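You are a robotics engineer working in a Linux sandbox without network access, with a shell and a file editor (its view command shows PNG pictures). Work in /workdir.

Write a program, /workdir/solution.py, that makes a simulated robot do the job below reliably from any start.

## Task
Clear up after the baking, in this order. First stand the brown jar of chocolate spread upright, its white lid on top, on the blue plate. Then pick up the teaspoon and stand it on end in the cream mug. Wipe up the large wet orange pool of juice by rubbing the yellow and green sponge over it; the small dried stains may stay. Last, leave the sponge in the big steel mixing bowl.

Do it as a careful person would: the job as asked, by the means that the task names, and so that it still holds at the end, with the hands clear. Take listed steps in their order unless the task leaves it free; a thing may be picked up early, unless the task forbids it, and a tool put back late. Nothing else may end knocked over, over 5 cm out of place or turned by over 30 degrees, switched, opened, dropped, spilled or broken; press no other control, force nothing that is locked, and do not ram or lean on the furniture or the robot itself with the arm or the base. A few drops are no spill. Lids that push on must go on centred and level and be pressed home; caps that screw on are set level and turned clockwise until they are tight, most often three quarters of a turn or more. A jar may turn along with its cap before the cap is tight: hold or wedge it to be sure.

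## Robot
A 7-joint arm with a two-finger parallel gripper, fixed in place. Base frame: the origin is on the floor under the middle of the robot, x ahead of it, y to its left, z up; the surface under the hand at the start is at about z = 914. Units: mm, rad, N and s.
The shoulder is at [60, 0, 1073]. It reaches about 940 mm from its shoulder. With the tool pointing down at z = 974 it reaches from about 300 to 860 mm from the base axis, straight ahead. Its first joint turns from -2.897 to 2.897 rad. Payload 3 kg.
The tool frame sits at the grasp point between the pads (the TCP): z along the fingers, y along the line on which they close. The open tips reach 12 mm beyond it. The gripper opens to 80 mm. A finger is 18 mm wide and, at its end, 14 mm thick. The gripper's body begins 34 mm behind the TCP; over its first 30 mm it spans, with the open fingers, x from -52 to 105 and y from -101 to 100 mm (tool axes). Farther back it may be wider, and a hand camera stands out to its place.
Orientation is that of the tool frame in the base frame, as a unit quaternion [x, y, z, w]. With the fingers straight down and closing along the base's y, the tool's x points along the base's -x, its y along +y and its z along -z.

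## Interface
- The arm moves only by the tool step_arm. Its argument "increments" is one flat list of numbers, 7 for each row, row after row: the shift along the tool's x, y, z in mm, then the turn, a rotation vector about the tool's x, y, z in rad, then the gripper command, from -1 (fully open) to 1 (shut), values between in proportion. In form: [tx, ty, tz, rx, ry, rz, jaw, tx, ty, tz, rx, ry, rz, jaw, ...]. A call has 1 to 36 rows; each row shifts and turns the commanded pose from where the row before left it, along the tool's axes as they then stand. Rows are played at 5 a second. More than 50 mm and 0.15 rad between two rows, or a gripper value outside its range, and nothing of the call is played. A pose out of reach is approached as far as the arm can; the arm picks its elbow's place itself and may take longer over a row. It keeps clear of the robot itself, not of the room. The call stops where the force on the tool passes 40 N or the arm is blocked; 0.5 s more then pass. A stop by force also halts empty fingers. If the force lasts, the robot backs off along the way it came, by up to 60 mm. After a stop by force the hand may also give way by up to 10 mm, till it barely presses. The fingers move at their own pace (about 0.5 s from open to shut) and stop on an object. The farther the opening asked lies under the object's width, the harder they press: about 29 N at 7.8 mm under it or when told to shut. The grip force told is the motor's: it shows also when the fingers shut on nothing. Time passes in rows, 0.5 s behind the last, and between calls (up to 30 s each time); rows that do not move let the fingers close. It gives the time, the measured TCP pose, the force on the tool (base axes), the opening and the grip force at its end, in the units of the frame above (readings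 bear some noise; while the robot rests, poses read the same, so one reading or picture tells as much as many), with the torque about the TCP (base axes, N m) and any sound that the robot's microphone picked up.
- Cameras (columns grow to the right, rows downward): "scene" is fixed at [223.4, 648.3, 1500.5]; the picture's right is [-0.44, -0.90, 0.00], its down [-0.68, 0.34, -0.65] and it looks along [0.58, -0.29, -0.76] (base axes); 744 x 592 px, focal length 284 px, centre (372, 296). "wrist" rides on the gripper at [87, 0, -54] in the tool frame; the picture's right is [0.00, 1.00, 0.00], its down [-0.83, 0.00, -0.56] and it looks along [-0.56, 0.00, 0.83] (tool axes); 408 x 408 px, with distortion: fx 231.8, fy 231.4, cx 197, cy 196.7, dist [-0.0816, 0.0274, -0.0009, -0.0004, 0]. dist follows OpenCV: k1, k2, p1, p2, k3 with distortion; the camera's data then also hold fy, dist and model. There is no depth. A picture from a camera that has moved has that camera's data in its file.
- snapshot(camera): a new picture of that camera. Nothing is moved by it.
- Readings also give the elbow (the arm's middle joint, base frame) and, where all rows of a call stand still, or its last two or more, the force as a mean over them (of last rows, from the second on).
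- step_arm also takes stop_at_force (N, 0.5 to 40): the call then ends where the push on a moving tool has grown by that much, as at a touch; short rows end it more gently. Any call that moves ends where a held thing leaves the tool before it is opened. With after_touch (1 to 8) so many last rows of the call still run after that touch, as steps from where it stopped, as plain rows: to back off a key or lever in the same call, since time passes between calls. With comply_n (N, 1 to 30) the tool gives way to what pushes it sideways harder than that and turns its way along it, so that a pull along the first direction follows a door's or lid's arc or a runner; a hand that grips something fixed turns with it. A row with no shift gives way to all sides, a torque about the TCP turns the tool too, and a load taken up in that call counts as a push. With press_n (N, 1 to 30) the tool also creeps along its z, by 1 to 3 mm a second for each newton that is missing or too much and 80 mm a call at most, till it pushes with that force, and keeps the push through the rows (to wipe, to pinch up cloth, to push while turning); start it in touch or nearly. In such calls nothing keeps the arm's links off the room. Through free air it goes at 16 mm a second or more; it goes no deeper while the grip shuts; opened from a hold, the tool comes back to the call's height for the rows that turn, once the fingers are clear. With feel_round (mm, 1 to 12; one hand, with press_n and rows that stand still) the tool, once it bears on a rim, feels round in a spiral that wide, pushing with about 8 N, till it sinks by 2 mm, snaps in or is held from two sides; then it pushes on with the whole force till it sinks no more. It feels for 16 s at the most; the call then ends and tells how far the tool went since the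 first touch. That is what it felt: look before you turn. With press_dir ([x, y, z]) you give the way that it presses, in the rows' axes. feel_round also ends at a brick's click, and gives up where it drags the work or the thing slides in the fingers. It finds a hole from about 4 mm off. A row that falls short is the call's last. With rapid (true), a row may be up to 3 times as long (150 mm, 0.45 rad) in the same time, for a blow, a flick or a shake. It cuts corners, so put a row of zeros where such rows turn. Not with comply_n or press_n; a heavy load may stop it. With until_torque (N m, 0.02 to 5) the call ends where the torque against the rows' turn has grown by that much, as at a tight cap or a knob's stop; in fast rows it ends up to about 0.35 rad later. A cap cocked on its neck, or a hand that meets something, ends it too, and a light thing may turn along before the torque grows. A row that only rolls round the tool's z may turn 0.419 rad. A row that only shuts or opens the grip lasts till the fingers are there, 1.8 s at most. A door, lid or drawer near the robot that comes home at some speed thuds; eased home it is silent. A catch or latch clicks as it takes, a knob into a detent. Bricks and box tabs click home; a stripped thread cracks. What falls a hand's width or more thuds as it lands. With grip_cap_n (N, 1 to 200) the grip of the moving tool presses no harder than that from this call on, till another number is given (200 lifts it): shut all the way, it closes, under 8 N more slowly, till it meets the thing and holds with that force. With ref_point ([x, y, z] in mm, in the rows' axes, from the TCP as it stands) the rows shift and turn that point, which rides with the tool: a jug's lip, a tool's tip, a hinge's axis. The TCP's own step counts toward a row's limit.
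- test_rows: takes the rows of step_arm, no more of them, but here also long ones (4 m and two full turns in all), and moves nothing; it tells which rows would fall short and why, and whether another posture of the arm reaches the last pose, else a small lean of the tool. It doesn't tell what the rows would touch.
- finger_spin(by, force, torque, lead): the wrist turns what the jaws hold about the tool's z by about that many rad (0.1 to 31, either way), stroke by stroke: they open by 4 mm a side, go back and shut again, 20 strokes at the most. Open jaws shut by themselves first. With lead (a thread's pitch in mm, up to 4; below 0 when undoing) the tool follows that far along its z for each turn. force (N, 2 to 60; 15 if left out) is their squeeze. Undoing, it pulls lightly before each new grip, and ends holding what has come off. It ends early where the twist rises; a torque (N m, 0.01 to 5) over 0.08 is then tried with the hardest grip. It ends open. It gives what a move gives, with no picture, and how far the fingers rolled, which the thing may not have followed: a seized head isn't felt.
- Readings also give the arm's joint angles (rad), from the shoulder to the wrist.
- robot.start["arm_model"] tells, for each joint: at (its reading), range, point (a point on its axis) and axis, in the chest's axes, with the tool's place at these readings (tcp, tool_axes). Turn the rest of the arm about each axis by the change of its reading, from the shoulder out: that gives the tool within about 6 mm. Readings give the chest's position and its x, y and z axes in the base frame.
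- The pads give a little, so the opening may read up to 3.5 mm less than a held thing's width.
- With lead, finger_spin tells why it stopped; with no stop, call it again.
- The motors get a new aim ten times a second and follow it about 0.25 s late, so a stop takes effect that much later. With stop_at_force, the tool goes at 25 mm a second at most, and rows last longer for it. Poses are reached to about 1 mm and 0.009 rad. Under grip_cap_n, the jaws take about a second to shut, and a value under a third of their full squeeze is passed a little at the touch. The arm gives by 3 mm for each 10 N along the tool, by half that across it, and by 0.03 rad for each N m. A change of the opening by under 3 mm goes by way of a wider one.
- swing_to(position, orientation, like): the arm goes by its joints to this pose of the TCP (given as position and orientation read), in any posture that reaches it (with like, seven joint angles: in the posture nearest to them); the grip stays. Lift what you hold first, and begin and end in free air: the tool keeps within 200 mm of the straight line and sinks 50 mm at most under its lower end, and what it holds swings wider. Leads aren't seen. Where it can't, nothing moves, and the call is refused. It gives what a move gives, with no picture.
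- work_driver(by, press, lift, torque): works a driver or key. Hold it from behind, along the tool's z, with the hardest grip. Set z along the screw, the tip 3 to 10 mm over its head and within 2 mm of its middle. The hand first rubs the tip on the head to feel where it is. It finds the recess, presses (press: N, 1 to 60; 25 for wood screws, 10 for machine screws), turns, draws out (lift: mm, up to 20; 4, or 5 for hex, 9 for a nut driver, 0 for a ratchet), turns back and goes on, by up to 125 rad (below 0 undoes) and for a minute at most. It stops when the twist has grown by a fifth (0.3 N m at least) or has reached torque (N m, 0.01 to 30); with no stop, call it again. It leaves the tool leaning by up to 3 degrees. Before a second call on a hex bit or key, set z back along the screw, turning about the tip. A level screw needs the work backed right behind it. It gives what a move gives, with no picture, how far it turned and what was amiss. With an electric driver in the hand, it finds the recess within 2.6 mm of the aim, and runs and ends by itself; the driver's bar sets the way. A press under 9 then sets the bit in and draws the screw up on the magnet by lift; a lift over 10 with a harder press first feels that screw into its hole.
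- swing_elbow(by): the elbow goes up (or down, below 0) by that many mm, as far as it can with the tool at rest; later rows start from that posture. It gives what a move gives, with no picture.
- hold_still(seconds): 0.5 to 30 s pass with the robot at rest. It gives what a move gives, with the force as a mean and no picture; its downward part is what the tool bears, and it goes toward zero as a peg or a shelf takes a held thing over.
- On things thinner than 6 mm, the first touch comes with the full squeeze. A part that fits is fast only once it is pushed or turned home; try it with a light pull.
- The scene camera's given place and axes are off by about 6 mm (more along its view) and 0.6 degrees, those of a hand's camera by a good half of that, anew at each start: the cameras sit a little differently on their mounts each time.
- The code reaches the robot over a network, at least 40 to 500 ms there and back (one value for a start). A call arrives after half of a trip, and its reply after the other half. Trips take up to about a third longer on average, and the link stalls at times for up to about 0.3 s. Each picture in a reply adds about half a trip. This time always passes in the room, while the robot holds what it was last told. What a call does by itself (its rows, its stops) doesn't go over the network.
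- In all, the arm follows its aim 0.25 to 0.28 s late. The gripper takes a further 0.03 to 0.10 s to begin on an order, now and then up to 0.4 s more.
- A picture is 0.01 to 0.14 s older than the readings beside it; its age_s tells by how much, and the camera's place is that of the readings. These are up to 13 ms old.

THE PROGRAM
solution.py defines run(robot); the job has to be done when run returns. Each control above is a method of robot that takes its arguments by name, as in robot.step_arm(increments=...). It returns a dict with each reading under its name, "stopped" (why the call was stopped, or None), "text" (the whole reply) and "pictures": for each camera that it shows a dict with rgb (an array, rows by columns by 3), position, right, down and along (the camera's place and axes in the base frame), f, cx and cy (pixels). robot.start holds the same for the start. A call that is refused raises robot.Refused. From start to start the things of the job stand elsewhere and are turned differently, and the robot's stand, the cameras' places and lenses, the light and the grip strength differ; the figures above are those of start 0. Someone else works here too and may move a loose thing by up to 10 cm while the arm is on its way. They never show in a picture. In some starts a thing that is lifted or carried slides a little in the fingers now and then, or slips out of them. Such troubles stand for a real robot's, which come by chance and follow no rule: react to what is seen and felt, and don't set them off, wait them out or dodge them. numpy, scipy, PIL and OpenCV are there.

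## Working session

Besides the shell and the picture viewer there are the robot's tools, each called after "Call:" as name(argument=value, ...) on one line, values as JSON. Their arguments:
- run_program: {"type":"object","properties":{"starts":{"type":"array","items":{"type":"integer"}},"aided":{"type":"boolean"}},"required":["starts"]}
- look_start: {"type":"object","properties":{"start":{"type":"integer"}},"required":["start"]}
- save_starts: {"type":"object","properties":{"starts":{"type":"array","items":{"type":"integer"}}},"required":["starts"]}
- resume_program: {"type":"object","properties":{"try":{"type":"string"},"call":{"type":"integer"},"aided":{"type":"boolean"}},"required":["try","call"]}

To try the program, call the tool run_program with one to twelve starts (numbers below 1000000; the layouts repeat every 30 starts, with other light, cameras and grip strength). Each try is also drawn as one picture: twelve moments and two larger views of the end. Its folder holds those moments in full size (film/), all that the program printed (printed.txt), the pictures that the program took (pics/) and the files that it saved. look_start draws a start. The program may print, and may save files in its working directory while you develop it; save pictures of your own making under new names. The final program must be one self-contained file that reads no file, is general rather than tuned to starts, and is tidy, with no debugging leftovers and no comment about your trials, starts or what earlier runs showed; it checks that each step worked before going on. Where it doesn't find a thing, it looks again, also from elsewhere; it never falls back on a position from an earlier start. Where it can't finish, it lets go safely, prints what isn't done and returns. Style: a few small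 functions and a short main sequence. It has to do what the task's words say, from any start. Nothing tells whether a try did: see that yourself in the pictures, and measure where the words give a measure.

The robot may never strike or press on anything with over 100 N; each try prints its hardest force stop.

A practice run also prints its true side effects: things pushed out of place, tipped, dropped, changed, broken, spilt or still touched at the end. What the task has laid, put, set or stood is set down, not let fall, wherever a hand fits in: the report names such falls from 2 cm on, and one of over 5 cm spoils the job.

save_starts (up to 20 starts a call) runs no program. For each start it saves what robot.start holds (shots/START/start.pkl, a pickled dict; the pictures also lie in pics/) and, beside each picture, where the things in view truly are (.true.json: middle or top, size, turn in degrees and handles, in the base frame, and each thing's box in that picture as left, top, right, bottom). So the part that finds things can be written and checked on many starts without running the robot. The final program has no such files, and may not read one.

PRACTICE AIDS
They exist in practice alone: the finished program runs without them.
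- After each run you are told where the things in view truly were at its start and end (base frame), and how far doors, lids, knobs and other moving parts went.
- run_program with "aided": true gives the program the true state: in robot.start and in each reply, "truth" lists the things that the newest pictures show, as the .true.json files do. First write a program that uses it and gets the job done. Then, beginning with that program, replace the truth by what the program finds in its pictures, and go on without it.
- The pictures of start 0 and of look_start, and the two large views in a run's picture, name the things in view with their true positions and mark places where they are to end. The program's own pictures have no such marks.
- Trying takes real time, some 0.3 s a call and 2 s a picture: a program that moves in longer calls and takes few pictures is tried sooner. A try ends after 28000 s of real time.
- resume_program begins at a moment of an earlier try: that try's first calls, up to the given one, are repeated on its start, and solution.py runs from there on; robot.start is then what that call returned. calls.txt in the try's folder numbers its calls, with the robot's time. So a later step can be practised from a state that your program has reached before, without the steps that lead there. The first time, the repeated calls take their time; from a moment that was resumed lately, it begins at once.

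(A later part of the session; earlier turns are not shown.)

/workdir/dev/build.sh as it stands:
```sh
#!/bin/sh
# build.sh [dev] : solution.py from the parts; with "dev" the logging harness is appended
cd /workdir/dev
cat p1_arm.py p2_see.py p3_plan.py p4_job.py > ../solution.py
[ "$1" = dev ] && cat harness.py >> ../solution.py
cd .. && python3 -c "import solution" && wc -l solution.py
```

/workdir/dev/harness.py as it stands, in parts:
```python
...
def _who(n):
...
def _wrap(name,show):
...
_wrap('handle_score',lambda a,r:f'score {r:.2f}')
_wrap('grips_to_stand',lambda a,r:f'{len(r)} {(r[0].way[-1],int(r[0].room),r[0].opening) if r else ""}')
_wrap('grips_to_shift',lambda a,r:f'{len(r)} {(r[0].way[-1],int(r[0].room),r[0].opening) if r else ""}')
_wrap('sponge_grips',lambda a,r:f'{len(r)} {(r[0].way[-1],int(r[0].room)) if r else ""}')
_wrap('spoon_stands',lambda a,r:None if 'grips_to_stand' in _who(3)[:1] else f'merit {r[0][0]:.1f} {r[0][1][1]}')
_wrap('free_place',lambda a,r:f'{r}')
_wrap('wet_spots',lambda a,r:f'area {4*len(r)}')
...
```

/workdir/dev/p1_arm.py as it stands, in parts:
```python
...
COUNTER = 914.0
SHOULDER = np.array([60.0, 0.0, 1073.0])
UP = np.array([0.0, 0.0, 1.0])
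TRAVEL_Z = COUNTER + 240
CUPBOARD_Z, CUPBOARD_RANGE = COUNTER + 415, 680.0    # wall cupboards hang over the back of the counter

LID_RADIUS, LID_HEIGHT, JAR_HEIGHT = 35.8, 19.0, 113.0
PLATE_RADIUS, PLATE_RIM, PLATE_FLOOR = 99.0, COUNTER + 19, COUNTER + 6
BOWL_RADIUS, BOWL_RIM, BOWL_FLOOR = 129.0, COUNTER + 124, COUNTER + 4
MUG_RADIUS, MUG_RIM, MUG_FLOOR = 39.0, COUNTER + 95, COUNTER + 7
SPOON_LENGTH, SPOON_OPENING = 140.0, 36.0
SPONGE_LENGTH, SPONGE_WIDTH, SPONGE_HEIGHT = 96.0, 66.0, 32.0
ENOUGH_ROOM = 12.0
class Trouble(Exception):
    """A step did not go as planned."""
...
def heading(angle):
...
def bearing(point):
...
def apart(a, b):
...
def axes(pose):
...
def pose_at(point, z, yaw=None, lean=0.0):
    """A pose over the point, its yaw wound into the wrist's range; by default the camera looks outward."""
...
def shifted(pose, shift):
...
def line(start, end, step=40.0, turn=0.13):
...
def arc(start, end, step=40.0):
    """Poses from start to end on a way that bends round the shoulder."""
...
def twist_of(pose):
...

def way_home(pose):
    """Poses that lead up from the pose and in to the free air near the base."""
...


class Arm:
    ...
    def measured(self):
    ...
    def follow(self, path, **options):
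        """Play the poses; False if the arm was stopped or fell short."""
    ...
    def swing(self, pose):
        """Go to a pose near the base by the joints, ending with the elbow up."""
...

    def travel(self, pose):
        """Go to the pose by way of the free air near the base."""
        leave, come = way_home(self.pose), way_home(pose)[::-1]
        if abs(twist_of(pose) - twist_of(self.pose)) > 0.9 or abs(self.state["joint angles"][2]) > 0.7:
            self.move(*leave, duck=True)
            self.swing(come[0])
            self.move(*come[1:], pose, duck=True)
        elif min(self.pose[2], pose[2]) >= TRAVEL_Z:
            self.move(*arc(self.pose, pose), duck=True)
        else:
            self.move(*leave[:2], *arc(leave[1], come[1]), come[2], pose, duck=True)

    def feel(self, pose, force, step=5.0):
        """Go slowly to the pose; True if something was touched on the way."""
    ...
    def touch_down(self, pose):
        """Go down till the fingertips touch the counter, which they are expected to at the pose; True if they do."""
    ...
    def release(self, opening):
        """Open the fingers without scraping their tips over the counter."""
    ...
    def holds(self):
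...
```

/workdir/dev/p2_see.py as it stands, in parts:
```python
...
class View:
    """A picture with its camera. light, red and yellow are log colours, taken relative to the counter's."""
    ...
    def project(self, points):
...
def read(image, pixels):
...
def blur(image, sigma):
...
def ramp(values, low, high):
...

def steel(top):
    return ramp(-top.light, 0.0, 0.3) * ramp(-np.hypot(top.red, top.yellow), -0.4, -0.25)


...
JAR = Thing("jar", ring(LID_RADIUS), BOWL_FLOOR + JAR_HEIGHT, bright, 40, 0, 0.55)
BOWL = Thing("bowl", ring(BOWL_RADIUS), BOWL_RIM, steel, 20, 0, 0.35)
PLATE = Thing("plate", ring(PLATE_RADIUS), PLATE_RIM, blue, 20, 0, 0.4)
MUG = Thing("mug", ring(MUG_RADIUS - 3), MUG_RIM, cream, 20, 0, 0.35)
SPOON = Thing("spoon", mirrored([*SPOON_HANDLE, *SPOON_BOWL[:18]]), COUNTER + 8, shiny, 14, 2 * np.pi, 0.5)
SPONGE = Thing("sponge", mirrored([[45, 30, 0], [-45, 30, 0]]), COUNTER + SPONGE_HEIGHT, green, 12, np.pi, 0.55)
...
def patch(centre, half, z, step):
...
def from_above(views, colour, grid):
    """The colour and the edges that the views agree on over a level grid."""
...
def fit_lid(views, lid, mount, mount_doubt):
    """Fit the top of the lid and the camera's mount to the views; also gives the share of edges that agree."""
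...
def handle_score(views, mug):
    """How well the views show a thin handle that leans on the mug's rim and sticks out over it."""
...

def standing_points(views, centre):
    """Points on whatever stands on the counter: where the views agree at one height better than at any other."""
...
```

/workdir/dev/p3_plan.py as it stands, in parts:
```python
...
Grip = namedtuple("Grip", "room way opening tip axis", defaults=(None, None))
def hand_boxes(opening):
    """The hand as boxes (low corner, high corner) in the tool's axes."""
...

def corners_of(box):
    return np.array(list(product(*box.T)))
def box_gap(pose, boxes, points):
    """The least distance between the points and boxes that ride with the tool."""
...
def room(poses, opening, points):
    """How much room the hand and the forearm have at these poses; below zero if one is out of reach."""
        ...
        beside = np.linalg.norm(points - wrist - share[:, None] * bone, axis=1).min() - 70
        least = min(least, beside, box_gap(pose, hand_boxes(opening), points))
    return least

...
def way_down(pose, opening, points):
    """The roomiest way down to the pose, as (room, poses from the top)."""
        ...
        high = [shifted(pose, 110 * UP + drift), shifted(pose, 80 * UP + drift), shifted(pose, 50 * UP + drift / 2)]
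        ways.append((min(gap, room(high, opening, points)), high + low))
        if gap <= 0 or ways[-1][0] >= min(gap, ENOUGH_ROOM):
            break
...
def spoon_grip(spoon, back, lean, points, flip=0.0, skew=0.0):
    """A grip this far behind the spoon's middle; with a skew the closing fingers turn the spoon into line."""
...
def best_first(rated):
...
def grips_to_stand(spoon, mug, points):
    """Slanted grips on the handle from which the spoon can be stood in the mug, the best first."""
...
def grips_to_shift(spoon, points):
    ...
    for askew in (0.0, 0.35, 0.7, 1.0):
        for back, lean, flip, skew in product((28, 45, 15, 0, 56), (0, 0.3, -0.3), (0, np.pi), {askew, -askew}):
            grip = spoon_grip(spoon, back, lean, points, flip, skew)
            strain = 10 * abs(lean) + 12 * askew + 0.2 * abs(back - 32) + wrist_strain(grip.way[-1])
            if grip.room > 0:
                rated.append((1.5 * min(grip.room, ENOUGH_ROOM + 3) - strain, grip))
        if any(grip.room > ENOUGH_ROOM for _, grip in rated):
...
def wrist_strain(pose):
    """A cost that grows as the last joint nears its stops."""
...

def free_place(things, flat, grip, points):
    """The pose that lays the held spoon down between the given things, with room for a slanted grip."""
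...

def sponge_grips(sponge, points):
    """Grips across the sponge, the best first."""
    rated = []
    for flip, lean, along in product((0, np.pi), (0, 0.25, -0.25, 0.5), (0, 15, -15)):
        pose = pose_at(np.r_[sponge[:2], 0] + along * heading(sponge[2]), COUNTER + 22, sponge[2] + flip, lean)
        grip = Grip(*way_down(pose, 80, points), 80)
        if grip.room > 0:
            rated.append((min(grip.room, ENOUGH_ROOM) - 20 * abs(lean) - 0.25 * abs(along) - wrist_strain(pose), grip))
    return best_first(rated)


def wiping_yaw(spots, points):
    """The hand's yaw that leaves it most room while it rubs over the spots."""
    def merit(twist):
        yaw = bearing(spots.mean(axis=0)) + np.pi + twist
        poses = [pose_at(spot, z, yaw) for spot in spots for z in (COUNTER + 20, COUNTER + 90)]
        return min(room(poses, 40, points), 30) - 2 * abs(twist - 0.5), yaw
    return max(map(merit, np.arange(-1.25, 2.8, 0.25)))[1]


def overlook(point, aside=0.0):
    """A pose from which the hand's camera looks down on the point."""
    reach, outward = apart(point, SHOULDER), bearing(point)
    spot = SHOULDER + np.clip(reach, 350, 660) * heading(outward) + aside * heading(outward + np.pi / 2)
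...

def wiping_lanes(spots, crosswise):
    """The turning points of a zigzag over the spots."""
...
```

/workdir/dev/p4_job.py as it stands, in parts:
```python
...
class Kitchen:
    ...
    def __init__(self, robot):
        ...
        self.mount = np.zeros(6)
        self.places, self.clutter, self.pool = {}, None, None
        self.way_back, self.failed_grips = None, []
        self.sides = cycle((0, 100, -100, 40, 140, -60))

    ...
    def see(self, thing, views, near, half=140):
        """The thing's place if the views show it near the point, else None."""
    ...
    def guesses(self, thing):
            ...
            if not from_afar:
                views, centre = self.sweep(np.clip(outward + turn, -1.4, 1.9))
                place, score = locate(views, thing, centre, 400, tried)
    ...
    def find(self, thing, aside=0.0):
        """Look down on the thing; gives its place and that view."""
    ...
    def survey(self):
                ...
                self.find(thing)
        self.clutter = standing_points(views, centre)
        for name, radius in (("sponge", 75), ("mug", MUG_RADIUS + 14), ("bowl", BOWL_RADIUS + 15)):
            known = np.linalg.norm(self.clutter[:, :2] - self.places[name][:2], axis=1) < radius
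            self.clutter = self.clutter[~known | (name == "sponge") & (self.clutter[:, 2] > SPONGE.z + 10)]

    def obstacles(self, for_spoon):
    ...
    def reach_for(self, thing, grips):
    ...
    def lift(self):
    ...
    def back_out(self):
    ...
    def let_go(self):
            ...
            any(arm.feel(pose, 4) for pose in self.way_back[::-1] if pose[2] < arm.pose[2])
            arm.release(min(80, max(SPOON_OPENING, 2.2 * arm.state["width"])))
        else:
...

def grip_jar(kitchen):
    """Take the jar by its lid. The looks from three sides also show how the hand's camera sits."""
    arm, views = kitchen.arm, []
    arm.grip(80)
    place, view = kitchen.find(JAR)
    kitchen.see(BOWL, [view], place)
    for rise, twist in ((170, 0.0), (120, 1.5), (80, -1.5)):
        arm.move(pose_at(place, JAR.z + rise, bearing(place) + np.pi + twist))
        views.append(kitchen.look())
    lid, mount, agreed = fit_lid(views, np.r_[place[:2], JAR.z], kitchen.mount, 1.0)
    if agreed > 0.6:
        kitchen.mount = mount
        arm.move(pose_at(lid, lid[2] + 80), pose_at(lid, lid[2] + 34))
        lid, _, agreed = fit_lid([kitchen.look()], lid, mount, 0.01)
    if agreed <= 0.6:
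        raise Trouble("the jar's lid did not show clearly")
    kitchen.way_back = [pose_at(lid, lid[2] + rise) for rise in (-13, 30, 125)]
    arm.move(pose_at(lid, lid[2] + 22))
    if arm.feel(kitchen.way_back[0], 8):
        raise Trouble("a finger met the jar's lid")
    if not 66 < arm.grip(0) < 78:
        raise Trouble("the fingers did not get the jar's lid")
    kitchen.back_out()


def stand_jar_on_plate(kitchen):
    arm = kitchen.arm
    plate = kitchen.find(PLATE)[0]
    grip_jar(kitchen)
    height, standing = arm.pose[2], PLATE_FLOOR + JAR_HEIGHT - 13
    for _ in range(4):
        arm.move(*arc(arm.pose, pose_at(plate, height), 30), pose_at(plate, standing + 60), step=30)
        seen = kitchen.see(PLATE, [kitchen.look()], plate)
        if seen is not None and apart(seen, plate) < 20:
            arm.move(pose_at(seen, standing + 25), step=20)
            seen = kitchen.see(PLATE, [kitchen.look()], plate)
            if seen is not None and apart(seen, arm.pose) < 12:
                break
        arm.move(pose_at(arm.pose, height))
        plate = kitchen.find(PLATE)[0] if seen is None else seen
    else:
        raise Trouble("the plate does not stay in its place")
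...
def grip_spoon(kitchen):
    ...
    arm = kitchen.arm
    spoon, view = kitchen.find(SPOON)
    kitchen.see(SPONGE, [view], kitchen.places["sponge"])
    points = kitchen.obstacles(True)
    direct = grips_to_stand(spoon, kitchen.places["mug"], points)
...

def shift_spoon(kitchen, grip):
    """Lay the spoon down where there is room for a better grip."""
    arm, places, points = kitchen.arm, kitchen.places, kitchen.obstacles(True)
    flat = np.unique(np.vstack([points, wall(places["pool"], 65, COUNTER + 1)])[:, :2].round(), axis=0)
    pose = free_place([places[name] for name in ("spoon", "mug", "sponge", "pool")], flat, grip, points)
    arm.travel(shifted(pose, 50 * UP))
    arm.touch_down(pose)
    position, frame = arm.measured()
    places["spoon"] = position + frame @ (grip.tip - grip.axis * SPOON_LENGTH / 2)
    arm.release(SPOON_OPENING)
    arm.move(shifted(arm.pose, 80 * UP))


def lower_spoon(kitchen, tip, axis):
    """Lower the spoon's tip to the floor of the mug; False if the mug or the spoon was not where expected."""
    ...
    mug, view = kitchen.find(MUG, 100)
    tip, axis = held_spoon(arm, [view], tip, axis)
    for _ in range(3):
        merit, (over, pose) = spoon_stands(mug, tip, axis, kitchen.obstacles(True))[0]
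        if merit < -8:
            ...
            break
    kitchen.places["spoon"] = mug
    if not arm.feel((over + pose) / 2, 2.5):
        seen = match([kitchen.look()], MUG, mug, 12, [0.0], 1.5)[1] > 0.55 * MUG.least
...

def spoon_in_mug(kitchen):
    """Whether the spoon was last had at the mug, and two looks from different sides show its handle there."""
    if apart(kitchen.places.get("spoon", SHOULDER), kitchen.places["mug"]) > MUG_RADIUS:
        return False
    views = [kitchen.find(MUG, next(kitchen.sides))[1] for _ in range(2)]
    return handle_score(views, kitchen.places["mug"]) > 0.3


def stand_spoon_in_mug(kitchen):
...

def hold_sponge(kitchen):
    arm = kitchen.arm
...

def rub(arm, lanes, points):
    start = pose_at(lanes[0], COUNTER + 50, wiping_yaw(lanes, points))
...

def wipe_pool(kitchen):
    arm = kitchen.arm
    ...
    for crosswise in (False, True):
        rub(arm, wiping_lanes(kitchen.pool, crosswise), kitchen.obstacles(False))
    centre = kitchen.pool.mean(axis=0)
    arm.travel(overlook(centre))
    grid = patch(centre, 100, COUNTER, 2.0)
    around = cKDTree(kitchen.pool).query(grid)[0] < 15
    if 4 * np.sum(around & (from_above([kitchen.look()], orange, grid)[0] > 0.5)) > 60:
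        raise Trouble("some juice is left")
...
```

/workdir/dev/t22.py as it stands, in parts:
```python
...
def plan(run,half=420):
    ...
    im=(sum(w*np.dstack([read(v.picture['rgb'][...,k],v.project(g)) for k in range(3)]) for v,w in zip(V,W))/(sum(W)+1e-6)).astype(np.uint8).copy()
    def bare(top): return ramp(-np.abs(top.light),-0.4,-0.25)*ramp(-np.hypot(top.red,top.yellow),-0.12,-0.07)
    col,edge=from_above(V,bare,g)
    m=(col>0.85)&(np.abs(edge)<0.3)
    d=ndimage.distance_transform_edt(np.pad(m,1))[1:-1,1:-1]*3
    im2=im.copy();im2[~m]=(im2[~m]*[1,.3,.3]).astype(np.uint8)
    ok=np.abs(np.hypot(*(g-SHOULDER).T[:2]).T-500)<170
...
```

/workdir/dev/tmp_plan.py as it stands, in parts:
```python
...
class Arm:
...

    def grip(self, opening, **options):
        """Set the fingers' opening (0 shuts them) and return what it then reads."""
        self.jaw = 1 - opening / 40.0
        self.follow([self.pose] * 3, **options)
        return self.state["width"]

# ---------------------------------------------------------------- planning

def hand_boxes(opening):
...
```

View /workdir/dev/m.png

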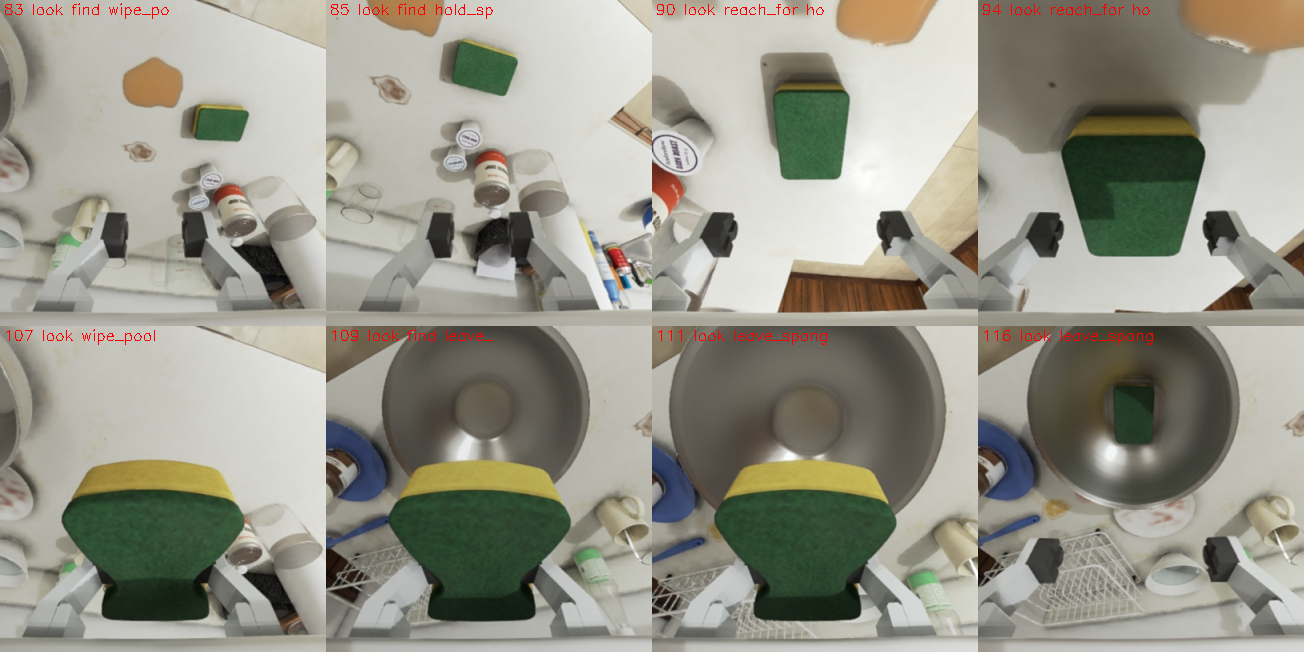

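```bash
cd /workdir/dev; mkdir -p old/v2; cp p1_arm.py p2_see.py p3_plan.py p4_job.py harness.py old/v2/; cat > ed1.py <<'E'
import re
def sub(f,a,b,n=1):
    s=open(f).read();assert s.count(a)>=1,(f,a);assert n!=1 or s.count(a)==1,(f,a,s.count(a));open(f,'w').write(s.replace(a,b))
def func(f,name,new,indent=''):
    s=open(f).read()
    m=re.search(r'^%sdef %s\(.*?(?=^\n*(?:%s)(?:def |class |# ---|[A-Z_]+ = )|\Z)'%(indent,name,(indent+'|') if indent else ''),s,re.S|re.M);assert m,name
    old=m.group(0);tail=old[len(old.rstrip('\n')):]
    open(f,'w').write(s[:m.start()]+(new.strip('\n')+tail if new else '')+s[m.end():])
E
cat > e2.py <<'E'
from ed1 import *
f='p1_arm.py'
func(f,'ducked','''
def ducked(pose, floor=COUNTER):
    """The pose, lowered to keep the top of the wrist under the cupboards, but not below the floor."""
    crown = pose[:3] - 290 * axes(pose)[:, 2] + 45 * abs(np.sin(pose[4])) * UP
    ceiling = CUPBOARD_Z + 2 * max(0.0, CUPBOARD_RANGE - np.hypot(*crown[:2]))
    return shifted(pose, np.clip(ceiling - crown[2], floor - pose[2], 0.0) * UP)
''')
func(f,'way_home','''
def drawn_in(pose, reach, z, lean):
    return np.r_[(SHOULDER + min(reach, apart(pose, SHOULDER)) * heading(bearing(pose)))[:2], z, pose[3], lean]


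def way_in(pose):
    """Poses that lead up from the pose and in to the free air in front of the cupboards."""
    top = np.r_[pose[:2], max(pose[2], TRAVEL_Z), pose[3:]]
    points_outward = pose[4] * np.cos(twist_of(pose)) < 0
    inner = drawn_in(pose, 540, top[2], pose[4] * points_outward)
    return [ducked(step, pose[2]) for step in line(pose, top) + line(top, inner)]
''')
func(f,'move','''
    def move(self, *poses, step=40.0):
        if not self.follow([pose for a, b in zip((self.pose,) + poses, poses) for pose in line(a, b, step)]):
            raise Trouble(f"the arm stopped on its way ({self.state['stopped'] or 'out of reach'})")
''','    ')
func(f,'travel','''
    def travel(self, pose):
        """Go to the pose by way of the free air near the base."""
        leave, come = way_in(self.pose), way_in(pose)[::-1]
        if abs(twist_of(pose) - twist_of(self.pose)) > 0.9 or abs(self.state["joint angles"][2]) > 0.7:
            self.move(*leave, drawn_in(self.pose, 430, SWING_Z, 0.0))
            self.swing(drawn_in(pose, 430, SWING_Z, 0.0))
            self.move(*come, pose)
        elif min(self.pose[2], pose[2]) >= TRAVEL_Z:
            self.move(*arc(self.pose, pose))
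        else:
            self.move(*leave, *arc(leave[-1], come[0]), *come[1:], pose)
''','    ')
func(f,'grip','''
    def grip(self, opening, **options):
        """Set the fingers' opening (0 shuts them) and return what it then reads."""
        self.jaw = 1 - min(opening, 80) / 40.0
        if not self.follow([self.pose] * 3, **options):
            self.follow([self.pose] * 3)
        return self.state["width"]
''','    ')
sub(f,'TRAVEL_Z = COUNTER + 240\n','TRAVEL_Z, SWING_Z = COUNTER + 240, COUNTER + 310\n')
sub(f,'SPONGE_LENGTH, SPONGE_WIDTH, SPONGE_HEIGHT = 96.0, 66.0, 32.0','SPONGE_HEIGHT = 32.0')

f='p2_see.py'
sub(f,'def steel(top):','''def bare(top):
    return ramp(-np.abs(top.light), -0.4, -0.25) * ramp(-np.hypot(top.red, top.yellow), -0.12, -0.07)


def steel(top):''')
func(f,'standing_points','''
def free_spots(views, centre):
    """Points amid wide stretches of bare counter, the roomiest first."""
    grid = patch(centre, 440, COUNTER, 3.0)
    colour, edges = from_above(views, bare, grid)
    free = ndimage.median_filter((colour > 0.85) & (np.abs(edges) < 0.3), 5)
    width = 3 * ndimage.distance_transform_edt(np.pad(free, 1))[1:-1:8, 1:-1:8].ravel()
    spots = grid[::8, ::8].reshape(-1, 3)
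    return [spots[k] for k in np.argsort(-width) if width[k] > 55 and 330 < apart(spots[k], SHOULDER) < 680]


def agreement(views, pixels):
    """How alike the views' fine detail is at their pixels (views by levels by rows by columns), up to 1."""
    details = [view.light - blur(view.light, 3) for view in views]
    scores = []
    for level in zip(*pixels):
        seen = np.array([read(view.free, spots) for view, spots in zip(views, level)])
        values = seen * [read(detail, spots) for detail, spots in zip(details, level)]
        own = (values ** 2).sum(axis=0)
        shared = (values.sum(axis=0) ** 2 - own) / np.maximum(seen.sum(axis=0) - 1, 2.5)
        scores.append(blur(shared, 1.8) / (blur(own, 1.8) + 4 * 0.012 ** 2))
    return np.array(scores)


def standing_points(views, centre):
    """Points on whatever stands on the counter: where the views agree at one height better than at any other."""
    grids = np.array([patch(centre, 440, z, 4.0) for z in np.arange(COUNTER, COUNTER + 300, 8)])
    pixels = [view.project(grids) for view in views]
    scores = agreement(views, pixels)
    likely, rivals = scores > 0.4, []
    for spots in pixels:
        cells, best = tuple(np.clip(spots[likely] / 3, 0, 199).astype(int).T), np.zeros((200, 200))
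        np.maximum.at(best, cells, scores[likely])
        rivals.append(best[cells])
    lag = np.ones(scores.shape)
    lag[likely] = np.sort(rivals, axis=0)[-2] - scores[likely]
    solid = (scores > 0.55) & (lag < 0.05)
    solid &= ndimage.uniform_filter(solid.astype(float), 3) > 0.2
    solid = ndimage.binary_dilation(solid, np.ones((1, 3, 3)), 3, lag < 0.15)
    tops = np.where(solid, grids[..., 2], 0).max(axis=0)
    under = (grids[..., 2] <= tops) & (tops > COUNTER + 20)
    under &= ~ndimage.binary_erosion(under, iterations=2)
    return grids[:, ::2, ::2][under[:, ::2, ::2]]
''')

f='p3_plan.py'
sub(f,'''def corners_of(box):''','''def sponge_box(margin):
    """The sponge with a margin round it, as boxes about a tool that holds it by its middle."""
    return np.array([[[-45 - margin, -30 - margin, -20], [45 + margin, 30 + margin, 24]]])


def corners_of(box):''')
func(f,'box_gap','''
def box_gaps(pose, boxes, points):
    """The distance of each point from boxes that ride with the tool."""
    local = ((points - pose[:3]) @ axes(pose))[:, None]
    return np.linalg.norm(np.maximum(np.maximum(boxes[:, 0] - local, local - boxes[:, 1]), 0), axis=2).min(axis=1)
''')
sub(f,'''        least = min(least, beside, box_gap(pose, hand_boxes(opening), points))
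''','''        near = points[np.linalg.norm(points - pose[:3] + 120 * axes(pose)[:, 2], axis=1) < 220]
        least = box_gaps(pose, hand_boxes(opening), near).min(initial=min(least, beside))
''')
sub(f,'''        ways.append((min(gap, room(high, opening, points)), high + low))
''','''        between = [(a + b) / 2 for a, b in zip(high, high[1:] + low)]
        ways.append((min(gap, room(high + between, opening, points)), high + low))
''')
sub(f,'''product((28, 45, 15, 0, 56), (0, 0.3, -0.3), (0, np.pi), {askew, -askew}):
            grip = spoon_grip(spoon, back, lean, points, flip, skew)
            strain = 10 * abs(lean) + 12 * askew + 0.2 * abs(back - 32) + wrist_strain(grip.way[-1])
''','''product((28, 45, 15, 0, 56), (0, 0.3, -0.3), (0, np.pi), {askew, -askew}):
            grip = spoon_grip(spoon, back, lean, points, flip, skew)
            strain = 10 * abs(lean) + 12 * askew + 0.2 * abs(back - 32) + wrist_strain(grip.way[-1])
''')
sub(f,"            if grip.room > 0:\n                rated.append((1.5","            if grip.room > 0 and back + 18 * askew < 64:\n                rated.append((1.5")
func(f,'free_place','''
def way_to_lay_spoon(grip, spots, mug, points):
    """A way down that lays the held spoon on one of the spots so that it can be gripped at a slant."""
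    flip = 0.0 if grip.axis[0] > 0 else np.pi
    spots = [spot for spot in spots if np.linalg.norm(points[:, :2] - spot[:2], axis=1).min() > 80]
    for spot, twist in product(spots[:30], (0.8, 0.0, 1.6, -0.8, 2.4, -1.6)):
        spoon = np.r_[spot[:2], bearing(spot) + np.pi + twist]
        pose = pose_at(spot, 0, spoon[2] + flip, grip.way[-1][4])
        pose[:3] = spot + 7 * UP + SPOON_LENGTH / 2 * heading(spoon[2]) - axes(pose) @ grip.tip
        gap, way = way_down(pose, SPOON_OPENING, points)
        if gap > ENOUGH_ROOM and wrist_strain(pose) < 2 and grips_to_stand(spoon, mug, points):
            return way
    raise Trouble("there is no free place on the counter")
''')
func(f,'sponge_grips','''
def sponge_grips(sponge, points):
    """Grips across the sponge, the best first."""
    rated = []
    for flip, along, opening in product((0, np.pi), (0, 12, -12), (80, 74)):
        pose = pose_at(np.r_[sponge[:2], 0] + along * heading(sponge[2]), COUNTER + 22, sponge[2] + flip)
        grip = Grip(*way_down(pose, opening, points), opening)
        if grip.room > 0:
            rated.append((min(grip.room, 18) - 0.3 * abs(along) + 0.3 * opening - wrist_strain(pose), grip))
    return best_first(rated)


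def sponge_shift(sponge, pool, points):
    """The shift, roughly towards the pool, that brings the sponge past the points to where it can be gripped."""
    def merit(shift):
        poses = [pose_at(sponge + share * shift, COUNTER + 22, sponge[2]) for share in np.linspace(0.2, 1, 5)]
        gap = min(box_gaps(pose, sponge_box(0), points).min() for pose in poses)
        grip_room = max((grip.room for grip in sponge_grips(sponge + shift, points)), default=0)
        return 2 * min(gap, 15) + min(grip_room, 25) - 0.04 * np.linalg.norm(shift)
    towards = np.arctan2(*(pool - sponge)[1::-1])
    shifts = [length * heading(towards + turn) for length in (45, 80, 120) for turn in np.linspace(-1.5, 1.5, 11)]
    return max(shifts, key=merit)
''')
func(f,'wiping_yaw','''
def roomiest_yaw(spots, z, points):
    """The yaw that leaves the hand most room while it passes over the spots at this height."""
    def merit(twist):
        yaw = bearing(spots.mean(axis=0)) + np.pi + twist
        poses = [pose_at(spot, z + rise, yaw) for spot in spots for rise in (0, 35, 70)]
        return min(room(poses, 36, points), 30) - 2 * abs(twist - 0.5), yaw
    return max(map(merit, np.arange(-1.25, 3.1, 0.25)))[1]
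''')
sub(f,'def wiping_lanes(','''def jar_pose(point, z):
    """A pose whose fingers point outward, so that the arm reaches far with the jar upright."""
    return pose_at(point, z, bearing(point), 0.45)


def wiping_lanes(''')

f='p4_job.py'
sub(f,'''        self.places, self.clutter, self.pool = {}, None, None
        self.way_back, self.failed_grips = None, []
''','''        self.places, self.clutter, self.free_spots, self.pool = {}, None, [], None
        self.way_back, self.failed_grips, self.spoon_at_mug = None, [], False
''')
func(f,'look','''
    def look(self, with_sponge=False):
        position, frame = self.arm.measured()
        boxes = [*hand_boxes(self.arm.state["width"])[:5], *sponge_box(18)[:with_sponge]]
        in_front = [corners_of(box) @ frame.T + position for box in boxes]
        return View(self.robot.snapshot(camera="wrist")["pictures"]["wrist"], self.mount, in_front)
''','    ')
sub(f,'-1.4, 1.9)','-1.4, 1.7)')
sub(f,'''        self.clutter = standing_points(views, centre)
        for name, radius in (("sponge", 75), ("mug", MUG_RADIUS + 14), ("bowl", BOWL_RADIUS + 15)):
            known = np.linalg.norm(self.clutter[:, :2] - self.places[name][:2], axis=1) < radius
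            self.clutter = self.clutter[~known | (name == "sponge") & (self.clutter[:, 2] > SPONGE.z + 10)]
''','''        points = standing_points(views, centre)
        known = box_gaps(pose_at(sponge, COUNTER + 22, sponge[2]), sponge_box(16), points) == 0
        for name, radius in (("mug", MUG_RADIUS + 14), ("bowl", BOWL_RADIUS + 15)):
            known |= np.linalg.norm(points[:, :2] - self.places[name][:2], axis=1) < radius
        self.clutter, self.free_spots = points[~known], free_spots(views, centre)
''')
sub(f,"arm.release(min(80, max(SPOON_OPENING, 2.2 * arm.state[\"width\"])))","arm.release(max(SPOON_OPENING, 4 * arm.state[\"width\"]))")
func(f,'grip_jar','''
def grip_jar(kitchen):
    """Take the jar by its lid. The looks from three sides also show how the hand's camera sits."""
    arm, views = kitchen.arm, []
    arm.grip(80)
    place, view = kitchen.find(JAR)
    kitchen.see(BOWL, [view], place)
    for rise, twist in ((170, 0.0), (120, 1.5), (80, np.pi)):
        arm.move(pose_at(place, JAR.z + rise, bearing(place) + np.pi + twist))
        views.append(kitchen.look())
    lid, mount, agreed = fit_lid(views, np.r_[place[:2], JAR.z], kitchen.mount, 1.0)
    if agreed > 0.6:
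        kitchen.mount = mount
        arm.move(jar_pose(lid, lid[2] + 45))
        lid, _, agreed = fit_lid([kitchen.look()], lid, mount, 0.01)
    if agreed <= 0.6:
        raise Trouble("the jar's lid did not show clearly")
    kitchen.way_back = [jar_pose(lid, z) for z in (lid[2] - JAR_GRIP, lid[2] + 30, TRAVEL_Z + 3)]
    arm.move(jar_pose(lid, lid[2] + 24))
    if arm.feel(kitchen.way_back[0], 8):
        raise Trouble("a finger met the jar's lid")
    if not 66 < arm.grip(0) < 78:
        raise Trouble("the fingers did not get the jar's lid")
    kitchen.back_out()


def carry_jar(kitchen, plate, standing):
    """Bring the jar to just over the middle of the plate, following the plate if it has been moved."""
    arm = kitchen.arm
    for _ in range(4):
        arm.move(*arc(arm.pose, jar_pose(plate, arm.pose[2]), 30), jar_pose(plate, standing + 60), step=30)
        seen = kitchen.see(PLATE, [kitchen.look()], plate)
        if seen is not None and apart(seen, plate) < 20:
            arm.move(jar_pose(seen, standing + 25), step=20)
            seen = kitchen.see(PLATE, [kitchen.look()], plate)
            if seen is not None and apart(seen, arm.pose) < 12:
                return
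        arm.move(jar_pose(arm.pose, TRAVEL_Z + 3))
        if seen is None:
            break
        plate = seen
    raise Trouble("the plate is not seen under the jar")
''')
func(f,'stand_jar_on_plate','''
def stand_jar_on_plate(kitchen):
    arm, standing = kitchen.arm, PLATE_FLOOR + JAR_HEIGHT - JAR_GRIP
    plate = kitchen.find(PLATE)[0]
    grip_jar(kitchen)
    carry_jar(kitchen, plate, standing)
    spot = arm.pose
    if not arm.feel(jar_pose(spot, standing - 10), 4, 3) or not arm.holds():
        raise Trouble("the jar did not touch down on the plate")
    arm.grip(80)
    arm.move(shifted(arm.pose, 50 * UP), shifted(arm.pose, 140 * UP - 50 * heading(bearing(spot))))
    views = [kitchen.look()]
    jar, plate = (kitchen.see(thing, views, spot) for thing in (JAR, PLATE))
    if jar is None or plate is None or apart(jar, plate) > 25:
        raise Trouble("the jar is not seen in the middle of the plate")
''')
sub('p1_arm.py','LID_RADIUS, LID_HEIGHT, JAR_HEIGHT = 35.8, 19.0, 113.0','LID_RADIUS, LID_HEIGHT, JAR_HEIGHT, JAR_GRIP = 35.8, 19.0, 113.0, 11.0    # it is gripped so far below its top')
sub(f,'''    spoon, view = kitchen.find(SPOON)
''','''    spoon, view = kitchen.find(SPOON)
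    kitchen.spoon_at_mug = False
''')
func(f,'shift_spoon','''
def shift_spoon(kitchen, grip):
    """Lay the spoon down where there is room for a better grip."""
    arm = kitchen.arm
    way = way_to_lay_spoon(grip, kitchen.free_spots, kitchen.places["mug"], kitchen.obstacles(True))
    arm.travel(way[0])
    kitchen.way_back = way[::-1]
    kitchen.places["spoon"] = way[-1][:3] + axes(way[-1]) @ (grip.tip - grip.axis * SPOON_LENGTH / 2)
    if any(arm.feel(pose, 6) for pose in way[1:-1]):
        raise Trouble("the hand met something on its way down with the spoon")
    arm.touch_down(way[-1])
    arm.release(SPOON_OPENING)
    kitchen.back_out()
''')
sub(f,'''    tip, axis = held_spoon(arm, [view], tip, axis)
    for _''','''    tip, axis = held_spoon(arm, [view], tip, axis)
    kitchen.spoon_at_mug = True
    for _''')
sub(f,'    kitchen.places["spoon"] = mug\n','')
sub(f,', duck=True)',')',0)
func(f,'spoon_in_mug','''
def spoon_in_mug(kitchen):
    """Whether the spoon was last had at the mug, and two looks from different sides show its handle there."""
    if not kitchen.spoon_at_mug:
        return False
    views = [kitchen.find(MUG, next(kitchen.sides))[1] for _ in range(2)]
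    return handle_score(views, kitchen.places["mug"]) > 0.3
''')
func(f,'hold_sponge','''
def rub(arm, lanes, z, points):
    """Come down on the first point of the lanes, to a touch at about this height, and press along them."""
    start = pose_at(lanes[0], z + 70, roomiest_yaw(lanes, z, points))
    arm.travel(start)
    if arm.feel(shifted(start, -55 * UP), 5) or not arm.feel(shifted(start, -88 * UP), 4, 3):
        raise Trouble("the touch did not come at the sponge's height")
    corners = [np.r_[lane[:2], arm.pose[2:]] for lane in lanes]
    rubbed = arm.follow([pose for a, b in zip(corners, corners[1:]) for pose in line(a, b, 15)], press_n=6)
    arm.move(shifted(arm.pose, 60 * UP), step=20)
    if not rubbed:
        raise Trouble("the rubbing was broken off")


def hold_sponge(kitchen):
    """Pick the sponge up; from a tight place the fingertips first draw it out by its back."""
    arm = kitchen.arm
    if arm.holds():
        return
    for _ in range(3):
        sponge, points = kitchen.find(SPONGE)[0], kitchen.obstacles(False)
        grips = sponge_grips(sponge, points)
        if grips and grips[0].room >= ENOUGH_ROOM:
            break
        arm.grip(16)
        lane = np.linspace(sponge, sponge + sponge_shift(sponge, kitchen.places["pool"], points), 4)
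        rub(arm, lane, SPONGE.z + 10, points)
    grip = kitchen.reach_for(SPONGE, grips)
    arm.feel(grip.way[-1], 5)
    arm.grip(0, grip_cap_n=11)
    kitchen.lift()
    if not arm.holds():
        raise Trouble("the fingers did not get the sponge")
''')
s=open(f).read();a=s.rindex('def rub(');b=s.index('def wipe_pool');open(f,'w').write(s[:a]+s[b:])
sub(f,'''        rub(arm, wiping_lanes(kitchen.pool, crosswise), kitchen.obstacles(False))
    centre = kitchen.pool.mean(axis=0)
    arm.travel(overlook(centre))
''','''        rub(arm, wiping_lanes(kitchen.pool, crosswise), COUNTER + 20, kitchen.obstacles(False))
    centre = kitchen.pool.mean(axis=0)
    arm.travel(overlook(centre + 50 * heading(bearing(centre))))
''')
sub(f,'from_above([kitchen.look()], orange','from_above([kitchen.look(True)], orange')
sub('harness.py',"_wrap('free_place',lambda a,r:f'{r}')","_wrap('way_to_lay_spoon',lambda a,r:f'{r[-1]}')\n_wrap('sponge_shift',lambda a,r:f'{r}')")
sub('harness.py',"_wrap('sponge_grips',lambda a,r:f","_wrap('sponge_grips',lambda a,r:None if 'merit' in _who(3)[:1] else f")
sub('harness.py',"lambda a,r:f'{len(r)} {(r[0].way[-1],int(r[0].room),r[0].opening) if r else \"\"}')\n_wrap('grips_to_shift'","lambda a,r:None if 'way_to_lay_spoon' in _who(3)[:1] else f'{len(r)} {(r[0].way[-1],int(r[0].room),r[0].opening) if r else \"\"}')\n_wrap('grips_to_shift'")
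E
python3 e2.py && ./build.sh dev && diff <(cat old/v2/p4_job.py) p4_job.py | grep -c '^[<>]'; python3 -m pyflakes ../solution.py 2>&1 | head; grep -n "^def \|^class \|^    def " p4_job.py | tr '\n' ' '
```

```text
1186 solution.py
146
python3.13: No module named pyflakes
9:class Kitchen: 12:    def __init__(self, robot): 19:    def look(self, with_sponge=False): 25:    def sweep(self, outward): 33:    def see(self, thing, views, near, half=140): 41:    def guesses(self, thing): 59:    def find(self, thing, aside=0.0): 73:    def survey(self): 88:    def obstacles(self, for_spoon): 100:    def reach_for(self, thing, grips): 123:    def lift(self): 128:    def back_out(self): 132:    def let_go(self): 146:def grip_jar(kitchen): 171:def carry_jar(kitchen, plate, standing): 189:def stand_jar_on_plate(kitchen): 205:def held_spoon(arm, views, tip, axis): 215:def grip_spoon(kitchen): 235:def shift_spoon(kitchen, grip): 249:def lower_spoon(kitchen, tip, axis): 273:def spoon_in_mug(kitchen): 281:def stand_spoon_in_mug(kitchen): 300:def rub(arm, lanes, z, points): 313:def hold_sponge(kitchen): 334:def wipe_pool(kitchen): 353:def leave_sponge_in_bowl(kitchen): 370:def persist(kitchen, step, tries=12): 383:def run(robot): 
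```

Call:
run_program(starts=[118,112,113,115,116,117,39], aided=true)

```text
start 118: the program ran to its end; ended at 409 s after 226 calls; force stops 0; side effects: none; picture: runs/011_start118/film.png
truly, at the start (base frame, mm): choc spread jar middle [417.0, 177.0, 973.0], turned -45.0 degrees; side plate middle [616.0, -53.0, 924.0], turned -79.0 degrees; teaspoon middle [535.0, 476.0, 921.0], turned 44.0 degrees; mug middle [448.0, 568.0, 961.0], turned -8.0 degrees; sponge middle [314.0, 624.0, 930.0]; steel mixing bowl middle [417.0, 177.0, 976.0], turned -45.0 degrees; lid middle [417.0, 177.0, 1021.0], turned -45.0 degrees
truly, at the end (base frame, mm): choc spread jar middle [619.0, -51.0, 975.0], turned -77.0 degrees; side plate middle [616.0, -53.0, 924.0], turned -79.0 degrees; teaspoon middle [444.0, 588.0, 985.0], turned -126.0 degrees; mug middle [448.0, 568.0, 961.0], turned -8.0 degrees; sponge middle [419.0, 179.0, 934.0]; steel mixing bowl middle [417.0, 177.0, 976.0], turned -45.0 degrees; lid middle [619.0, -51.0, 1024.0], turned -77.0 degrees; side plate middle [615.0, 318.0, 924.0], turned -45.0 degrees
truly, parts that move: coffee drawer slides from 0 (shut) to 380 (open) mm: 0 at the start, 0 to 0 on the way, 0 at the end; utensil drawer slides from 0 (shut) to 380 (open) mm: 0 at the start, 0 to 0 on the way, 0 at the end; degreaser trigger turns from 0 (shut) to 22 (open) degrees: -0 at the start, -0 to -0 on the way, -0 at the end
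stand_spoon_in_mug: the spoon is no longer under the hand
stand_spoon_in_mug: the spoon does not lie well in the fingers
All done.
t 408.4 calls 226

start 112: the program ran to its end; ended at 325 s after 153 calls; force stops 0; side effects: none; picture: runs/011_start112/film.png
truly, at the start (base frame, mm): choc spread jar middle [559.0, 177.0, 973.0], turned -45.0 degrees; side plate middle [855.0, -165.0, 924.0], turned -116.0 degrees; teaspoon middle [525.0, 425.0, 921.0], turned 65.0 degrees; mug middle [646.0, 571.0, 961.0], turned -57.0 degrees; sponge middle [448.0, 581.0, 930.0]; steel mixing bowl middle [559.0, 177.0, 976.0], turned -45.0 degrees; lid middle [559.0, 177.0, 1021.0], turned -45.0 degrees
truly, at the end (base frame, mm): choc spread jar middle [854.0, -166.0, 975.0], turned -76.0 degrees; side plate middle [855.0, -165.0, 924.0], turned -116.0 degrees; teaspoon middle [654.0, 602.0, 986.0], turned -136.0 degrees; mug middle [646.0, 571.0, 961.0], turned -57.0 degrees; sponge middle [561.0, 180.0, 934.0]; steel mixing bowl middle [559.0, 177.0, 976.0], turned -45.0 degrees; side plate middle [757.0, 318.0, 924.0], turned -45.0 degrees
truly, parts that move: coffee drawer slides from 0 (shut) to 380 (open) mm: 0 at the start, 0 to 0 on the way, 0 at the end; degreaser trigger turns from 0 (shut) to 22 (open) degrees: -0 at the start, -0 to -0 on the way, -0 at the end; utensil drawer slides from 0 (shut) to 380 (open) mm: 0 at the start, 0 to 0 on the way, 0 at the end
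All done.
t 324.7 calls 153

start 113: the program ran to its end; ended at 700 s after 334 calls; force stops 0; side effects: top sponge was laid on the spill, not wiped over it; picture: runs/011_start113/film.png
truly, at the start (base frame, mm): choc spread jar middle [320.0, 470.0, 973.0], turned 0.0 degrees; side plate middle [690.0, 403.0, 924.0], turned 99.0 degrees; teaspoon middle [72.0, 744.0, 921.0], turned -113.0 degrees; mug middle [158.0, 880.0, 961.0], turned 167.0 degrees; sponge middle [19.0, 587.0, 930.0]; steel mixing bowl middle [320.0, 470.0, 976.0], turned 0.0 degrees; can lid middle [-240.0, 680.0, 1024.0], turned 0.0 degrees; coffee pod middle [-155.0, 615.0, 936.0], turned 0.0 degrees; pod jar lid middle [-340.0, 640.0, 1028.0], turned 62.0 degrees; food can middle [-240.0, 680.0, 968.0], turned 0.0 degrees; coffee pod middle [-155.0, 690.0, 936.0], turned 40.0 degrees; pod jar middle [-340.0, 640.0, 975.0], turned 62.0 degrees
truly, at the end (base frame, mm): choc spread jar middle [690.0, 404.0, 975.0], turned -28.0 degrees; side plate middle [690.0, 403.0, 924.0], turned 99.0 degrees; teaspoon middle [148.0, 723.0, 921.0], turned -126.0 degrees; mug middle [158.0, 880.0, 961.0], turned 167.0 degrees; sponge middle [19.0, 587.0, 930.0]; steel mixing bowl middle [320.0, 470.0, 976.0], turned 0.0 degrees; side plate middle [360.0, 710.0, 924.0], turned 0.0 degrees; tumbler middle [20.0, 950.0, 960.0], turned 0.0 degrees; degreaser bottle middle [170.0, 1015.0, 1028.0], turned 0.0 degrees; degreaser spray head middle [170.0, 1024.0, 1054.0], turned 0.0 degrees; noodle bowl middle [370.0, 950.0, 956.0], turned 0.0 degrees; coffee pod middle [-155.0, 690.0, 936.0], turned 40.0 degrees; coffee pod middle [-155.0, 615.0, 936.0], turned 0.0 degrees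; measuring jug middle [-180.0, 940.0, 986.0], turned 20.0 degrees; can lid middle [-240.0, 680.0, 1024.0], turned 0.0 degrees; food can middle [-240.0, 680.0, 968.0], turned 0.0 degrees
stand_spoon_in_mug: it found no way there; nothing moved
stand_spoon_in_mug: it found no way there; nothing moved
stand_spoon_in_mug: the spoon is no longer under the hand
stand_spoon_in_mug: it found no way there; nothing moved
stand_spoon_in_mug: it found no way there; nothing moved
stand_spoon_in_mug: it found no way there; nothing moved
stand_spoon_in_mug: it found no way there; nothing moved
stand_spoon_in_mug: it found no way there; nothing moved
stand_spoon_in_mug: it found no way there; nothing moved
stand_spoon_in_mug: it found no way there; nothing moved
stand_spoon_in_mug: it found no way there; nothing moved
stand_spoon_in_mug: it found no way there; nothing moved
Not done: stand spoon in mug, wipe pool, leave sponge in bowl
t 699.5 calls 334

start 115: the program ran to its end; ended at 271 s after 164 calls; force stops 0; side effects: none; picture: runs/011_start115/film.png
truly, at the start (base frame, mm): choc spread jar middle [470.0, -270.0, 973.0], turned -90.0 degrees; side plate middle [440.0, -736.0, 924.0], turned 65.0 degrees; teaspoon middle [619.0, -91.0, 921.0], turned -162.0 degrees; mug middle [870.0, -127.0, 961.0], turned -82.0 degrees; sponge middle [627.0, 50.0, 930.0]; steel mixing bowl middle [470.0, -270.0, 976.0], turned -90.0 degrees; can lid middle [680.0, 290.0, 1024.0], turned -90.0 degrees; pod jar lid middle [640.0, 390.0, 1028.0], turned -28.0 degrees
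truly, at the end (base frame, mm): choc spread jar middle [442.0, -736.0, 975.0], turned -119.0 degrees; side plate middle [440.0, -736.0, 924.0], turned 65.0 degrees; teaspoon middle [891.0, -115.0, 987.0], turned 173.0 degrees; mug middle [870.0, -127.0, 961.0], turned -82.0 degrees; sponge middle [470.0, -270.0, 934.0]; steel mixing bowl middle [470.0, -270.0, 976.0], turned -90.0 degrees; side plate middle [710.0, -310.0, 924.0], turned -90.0 degrees
truly, parts that move: coffee drawer slides from 0 (shut) to 380 (open) mm: 0 at the start, 0 to 0 on the way, 0 at the end; utensil drawer slides from 0 (shut) to 380 (open) mm: 0 at the start, 0 to 0 on the way, 0 at the end; degreaser trigger turns from 0 (shut) to 22 (open) degrees: -0 at the start, -0 to -0 on the way, -0 at the end
All done.
t 270.5 calls 164

start 116: the program ran to its end; ended at 257 s after 152 calls; force stops 0; side effects: none; picture: runs/011_start116/film.png
truly, at the start (base frame, mm): choc spread jar middle [523.0, 141.0, 973.0], turned -45.0 degrees; side plate middle [682.0, -117.0, 924.0], turned -139.0 degrees; teaspoon middle [562.0, 402.0, 921.0], turned 61.0 degrees; mug middle [543.0, 555.0, 961.0], turned 9.0 degrees; sponge middle [363.0, 489.0, 930.0]; steel mixing bowl middle [523.0, 141.0, 976.0], turned -45.0 degrees; lid middle [523.0, 141.0, 1021.0], turned -45.0 degrees
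truly, at the end (base frame, mm): choc spread jar middle [682.0, -116.0, 975.0], turned -72.0 degrees; side plate middle [682.0, -117.0, 924.0], turned -139.0 degrees; teaspoon middle [545.0, 567.0, 986.0], turned -134.0 degrees; mug middle [543.0, 555.0, 961.0], turned 9.0 degrees; sponge middle [525.0, 142.0, 934.0]; steel mixing bowl middle [523.0, 141.0, 976.0], turned -45.0 degrees; lid middle [682.0, -116.0, 1024.0], turned -72.0 degrees; side plate middle [721.0, 283.0, 924.0], turned -45.0 degrees
truly, parts that move: coffee drawer slides from 0 (shut) to 380 (open) mm: 0 at the start, 0 to 0 on the way, 0 at the end; degreaser trigger turns from 0 (shut) to 22 (open) degrees: -0 at the start, -0 to -0 on the way, -0 at the end
All done.
t 257.0 calls 152

start 117: the program ran to its end; ended at 286 s after 161 calls; force stops 0; side effects: none; picture: runs/011_start117/film.png
truly, at the start (base frame, mm): choc spread jar middle [488.0, 177.0, 973.0], turned -45.0 degrees; side plate middle [702.0, -66.0, 924.0], turned -69.0 degrees; teaspoon middle [557.0, 479.0, 921.0], turned 125.0 degrees; mug middle [616.0, 561.0, 961.0], turned 157.0 degrees; sponge middle [386.0, 505.0, 930.0]; steel mixing bowl middle [488.0, 177.0, 976.0], turned -45.0 degrees; lid middle [488.0, 177.0, 1021.0], turned -45.0 degrees
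truly, at the end (base frame, mm): choc spread jar middle [702.0, -67.0, 975.0], turned -73.0 degrees; side plate middle [702.0, -66.0, 924.0], turned -69.0 degrees; teaspoon middle [650.0, 568.0, 985.0], turned -139.0 degrees; mug middle [616.0, 561.0, 961.0], turned 157.0 degrees; sponge middle [490.0, 174.0, 934.0]; steel mixing bowl middle [488.0, 177.0, 976.0], turned -45.0 degrees; lid middle [702.0, -67.0, 1024.0], turned -73.0 degrees; side plate middle [686.0, 318.0, 924.0], turned -45.0 degrees
truly, parts that move: coffee drawer slides from 0 (shut) to 380 (open) mm: 0 at the start, 0 to 0 on the way, 0 at the end; degreaser trigger turns from 0 (shut) to 22 (open) degrees: -0 at the start, -0 to -0 on the way, -0 at the end; utensil drawer slides from 0 (shut) to 380 (open) mm: 0 at the start, 0 to 0 on the way, 0 at the end
All done.
t 285.8 calls 161

start 39: the program ran to its end; ended at 299 s after 169 calls; force stops 0; side effects: none; picture: runs/011_start39/film.png
truly, at the start (base frame, mm): choc spread jar middle [523.0, 142.0, 973.0], turned -45.0 degrees; side plate middle [759.0, -134.0, 924.0], turned -8.0 degrees; teaspoon middle [503.0, 384.0, 921.0], turned 68.0 degrees; mug middle [549.0, 574.0, 961.0], turned -167.0 degrees; sponge middle [360.0, 526.0, 930.0]; steel mixing bowl middle [523.0, 142.0, 976.0], turned -45.0 degrees; lid middle [523.0, 142.0, 1021.0], turned -45.0 degrees
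truly, at the end (base frame, mm): choc spread jar middle [761.0, -133.0, 975.0], turned -73.0 degrees; side plate middle [759.0, -134.0, 924.0], turned -8.0 degrees; teaspoon middle [584.0, 593.0, 986.0], turned -131.0 degrees; mug middle [549.0, 574.0, 961.0], turned -167.0 degrees; sponge middle [520.0, 141.0, 934.0]; steel mixing bowl middle [523.0, 142.0, 976.0], turned -45.0 degrees; side plate middle [721.0, 283.0, 924.0], turned -45.0 degrees; lid middle [761.0, -133.0, 1024.0], turned -73.0 degrees
truly, parts that move: coffee drawer slides from 0 (shut) to 380 (open) mm: 0 at the start, 0 to 0 on the way, 0 at the end; degreaser trigger turns from 0 (shut) to 22 (open) degrees: -0 at the start, -0 to -0 on the way, -0 at the end
All done.
t 298.6 calls 169
```

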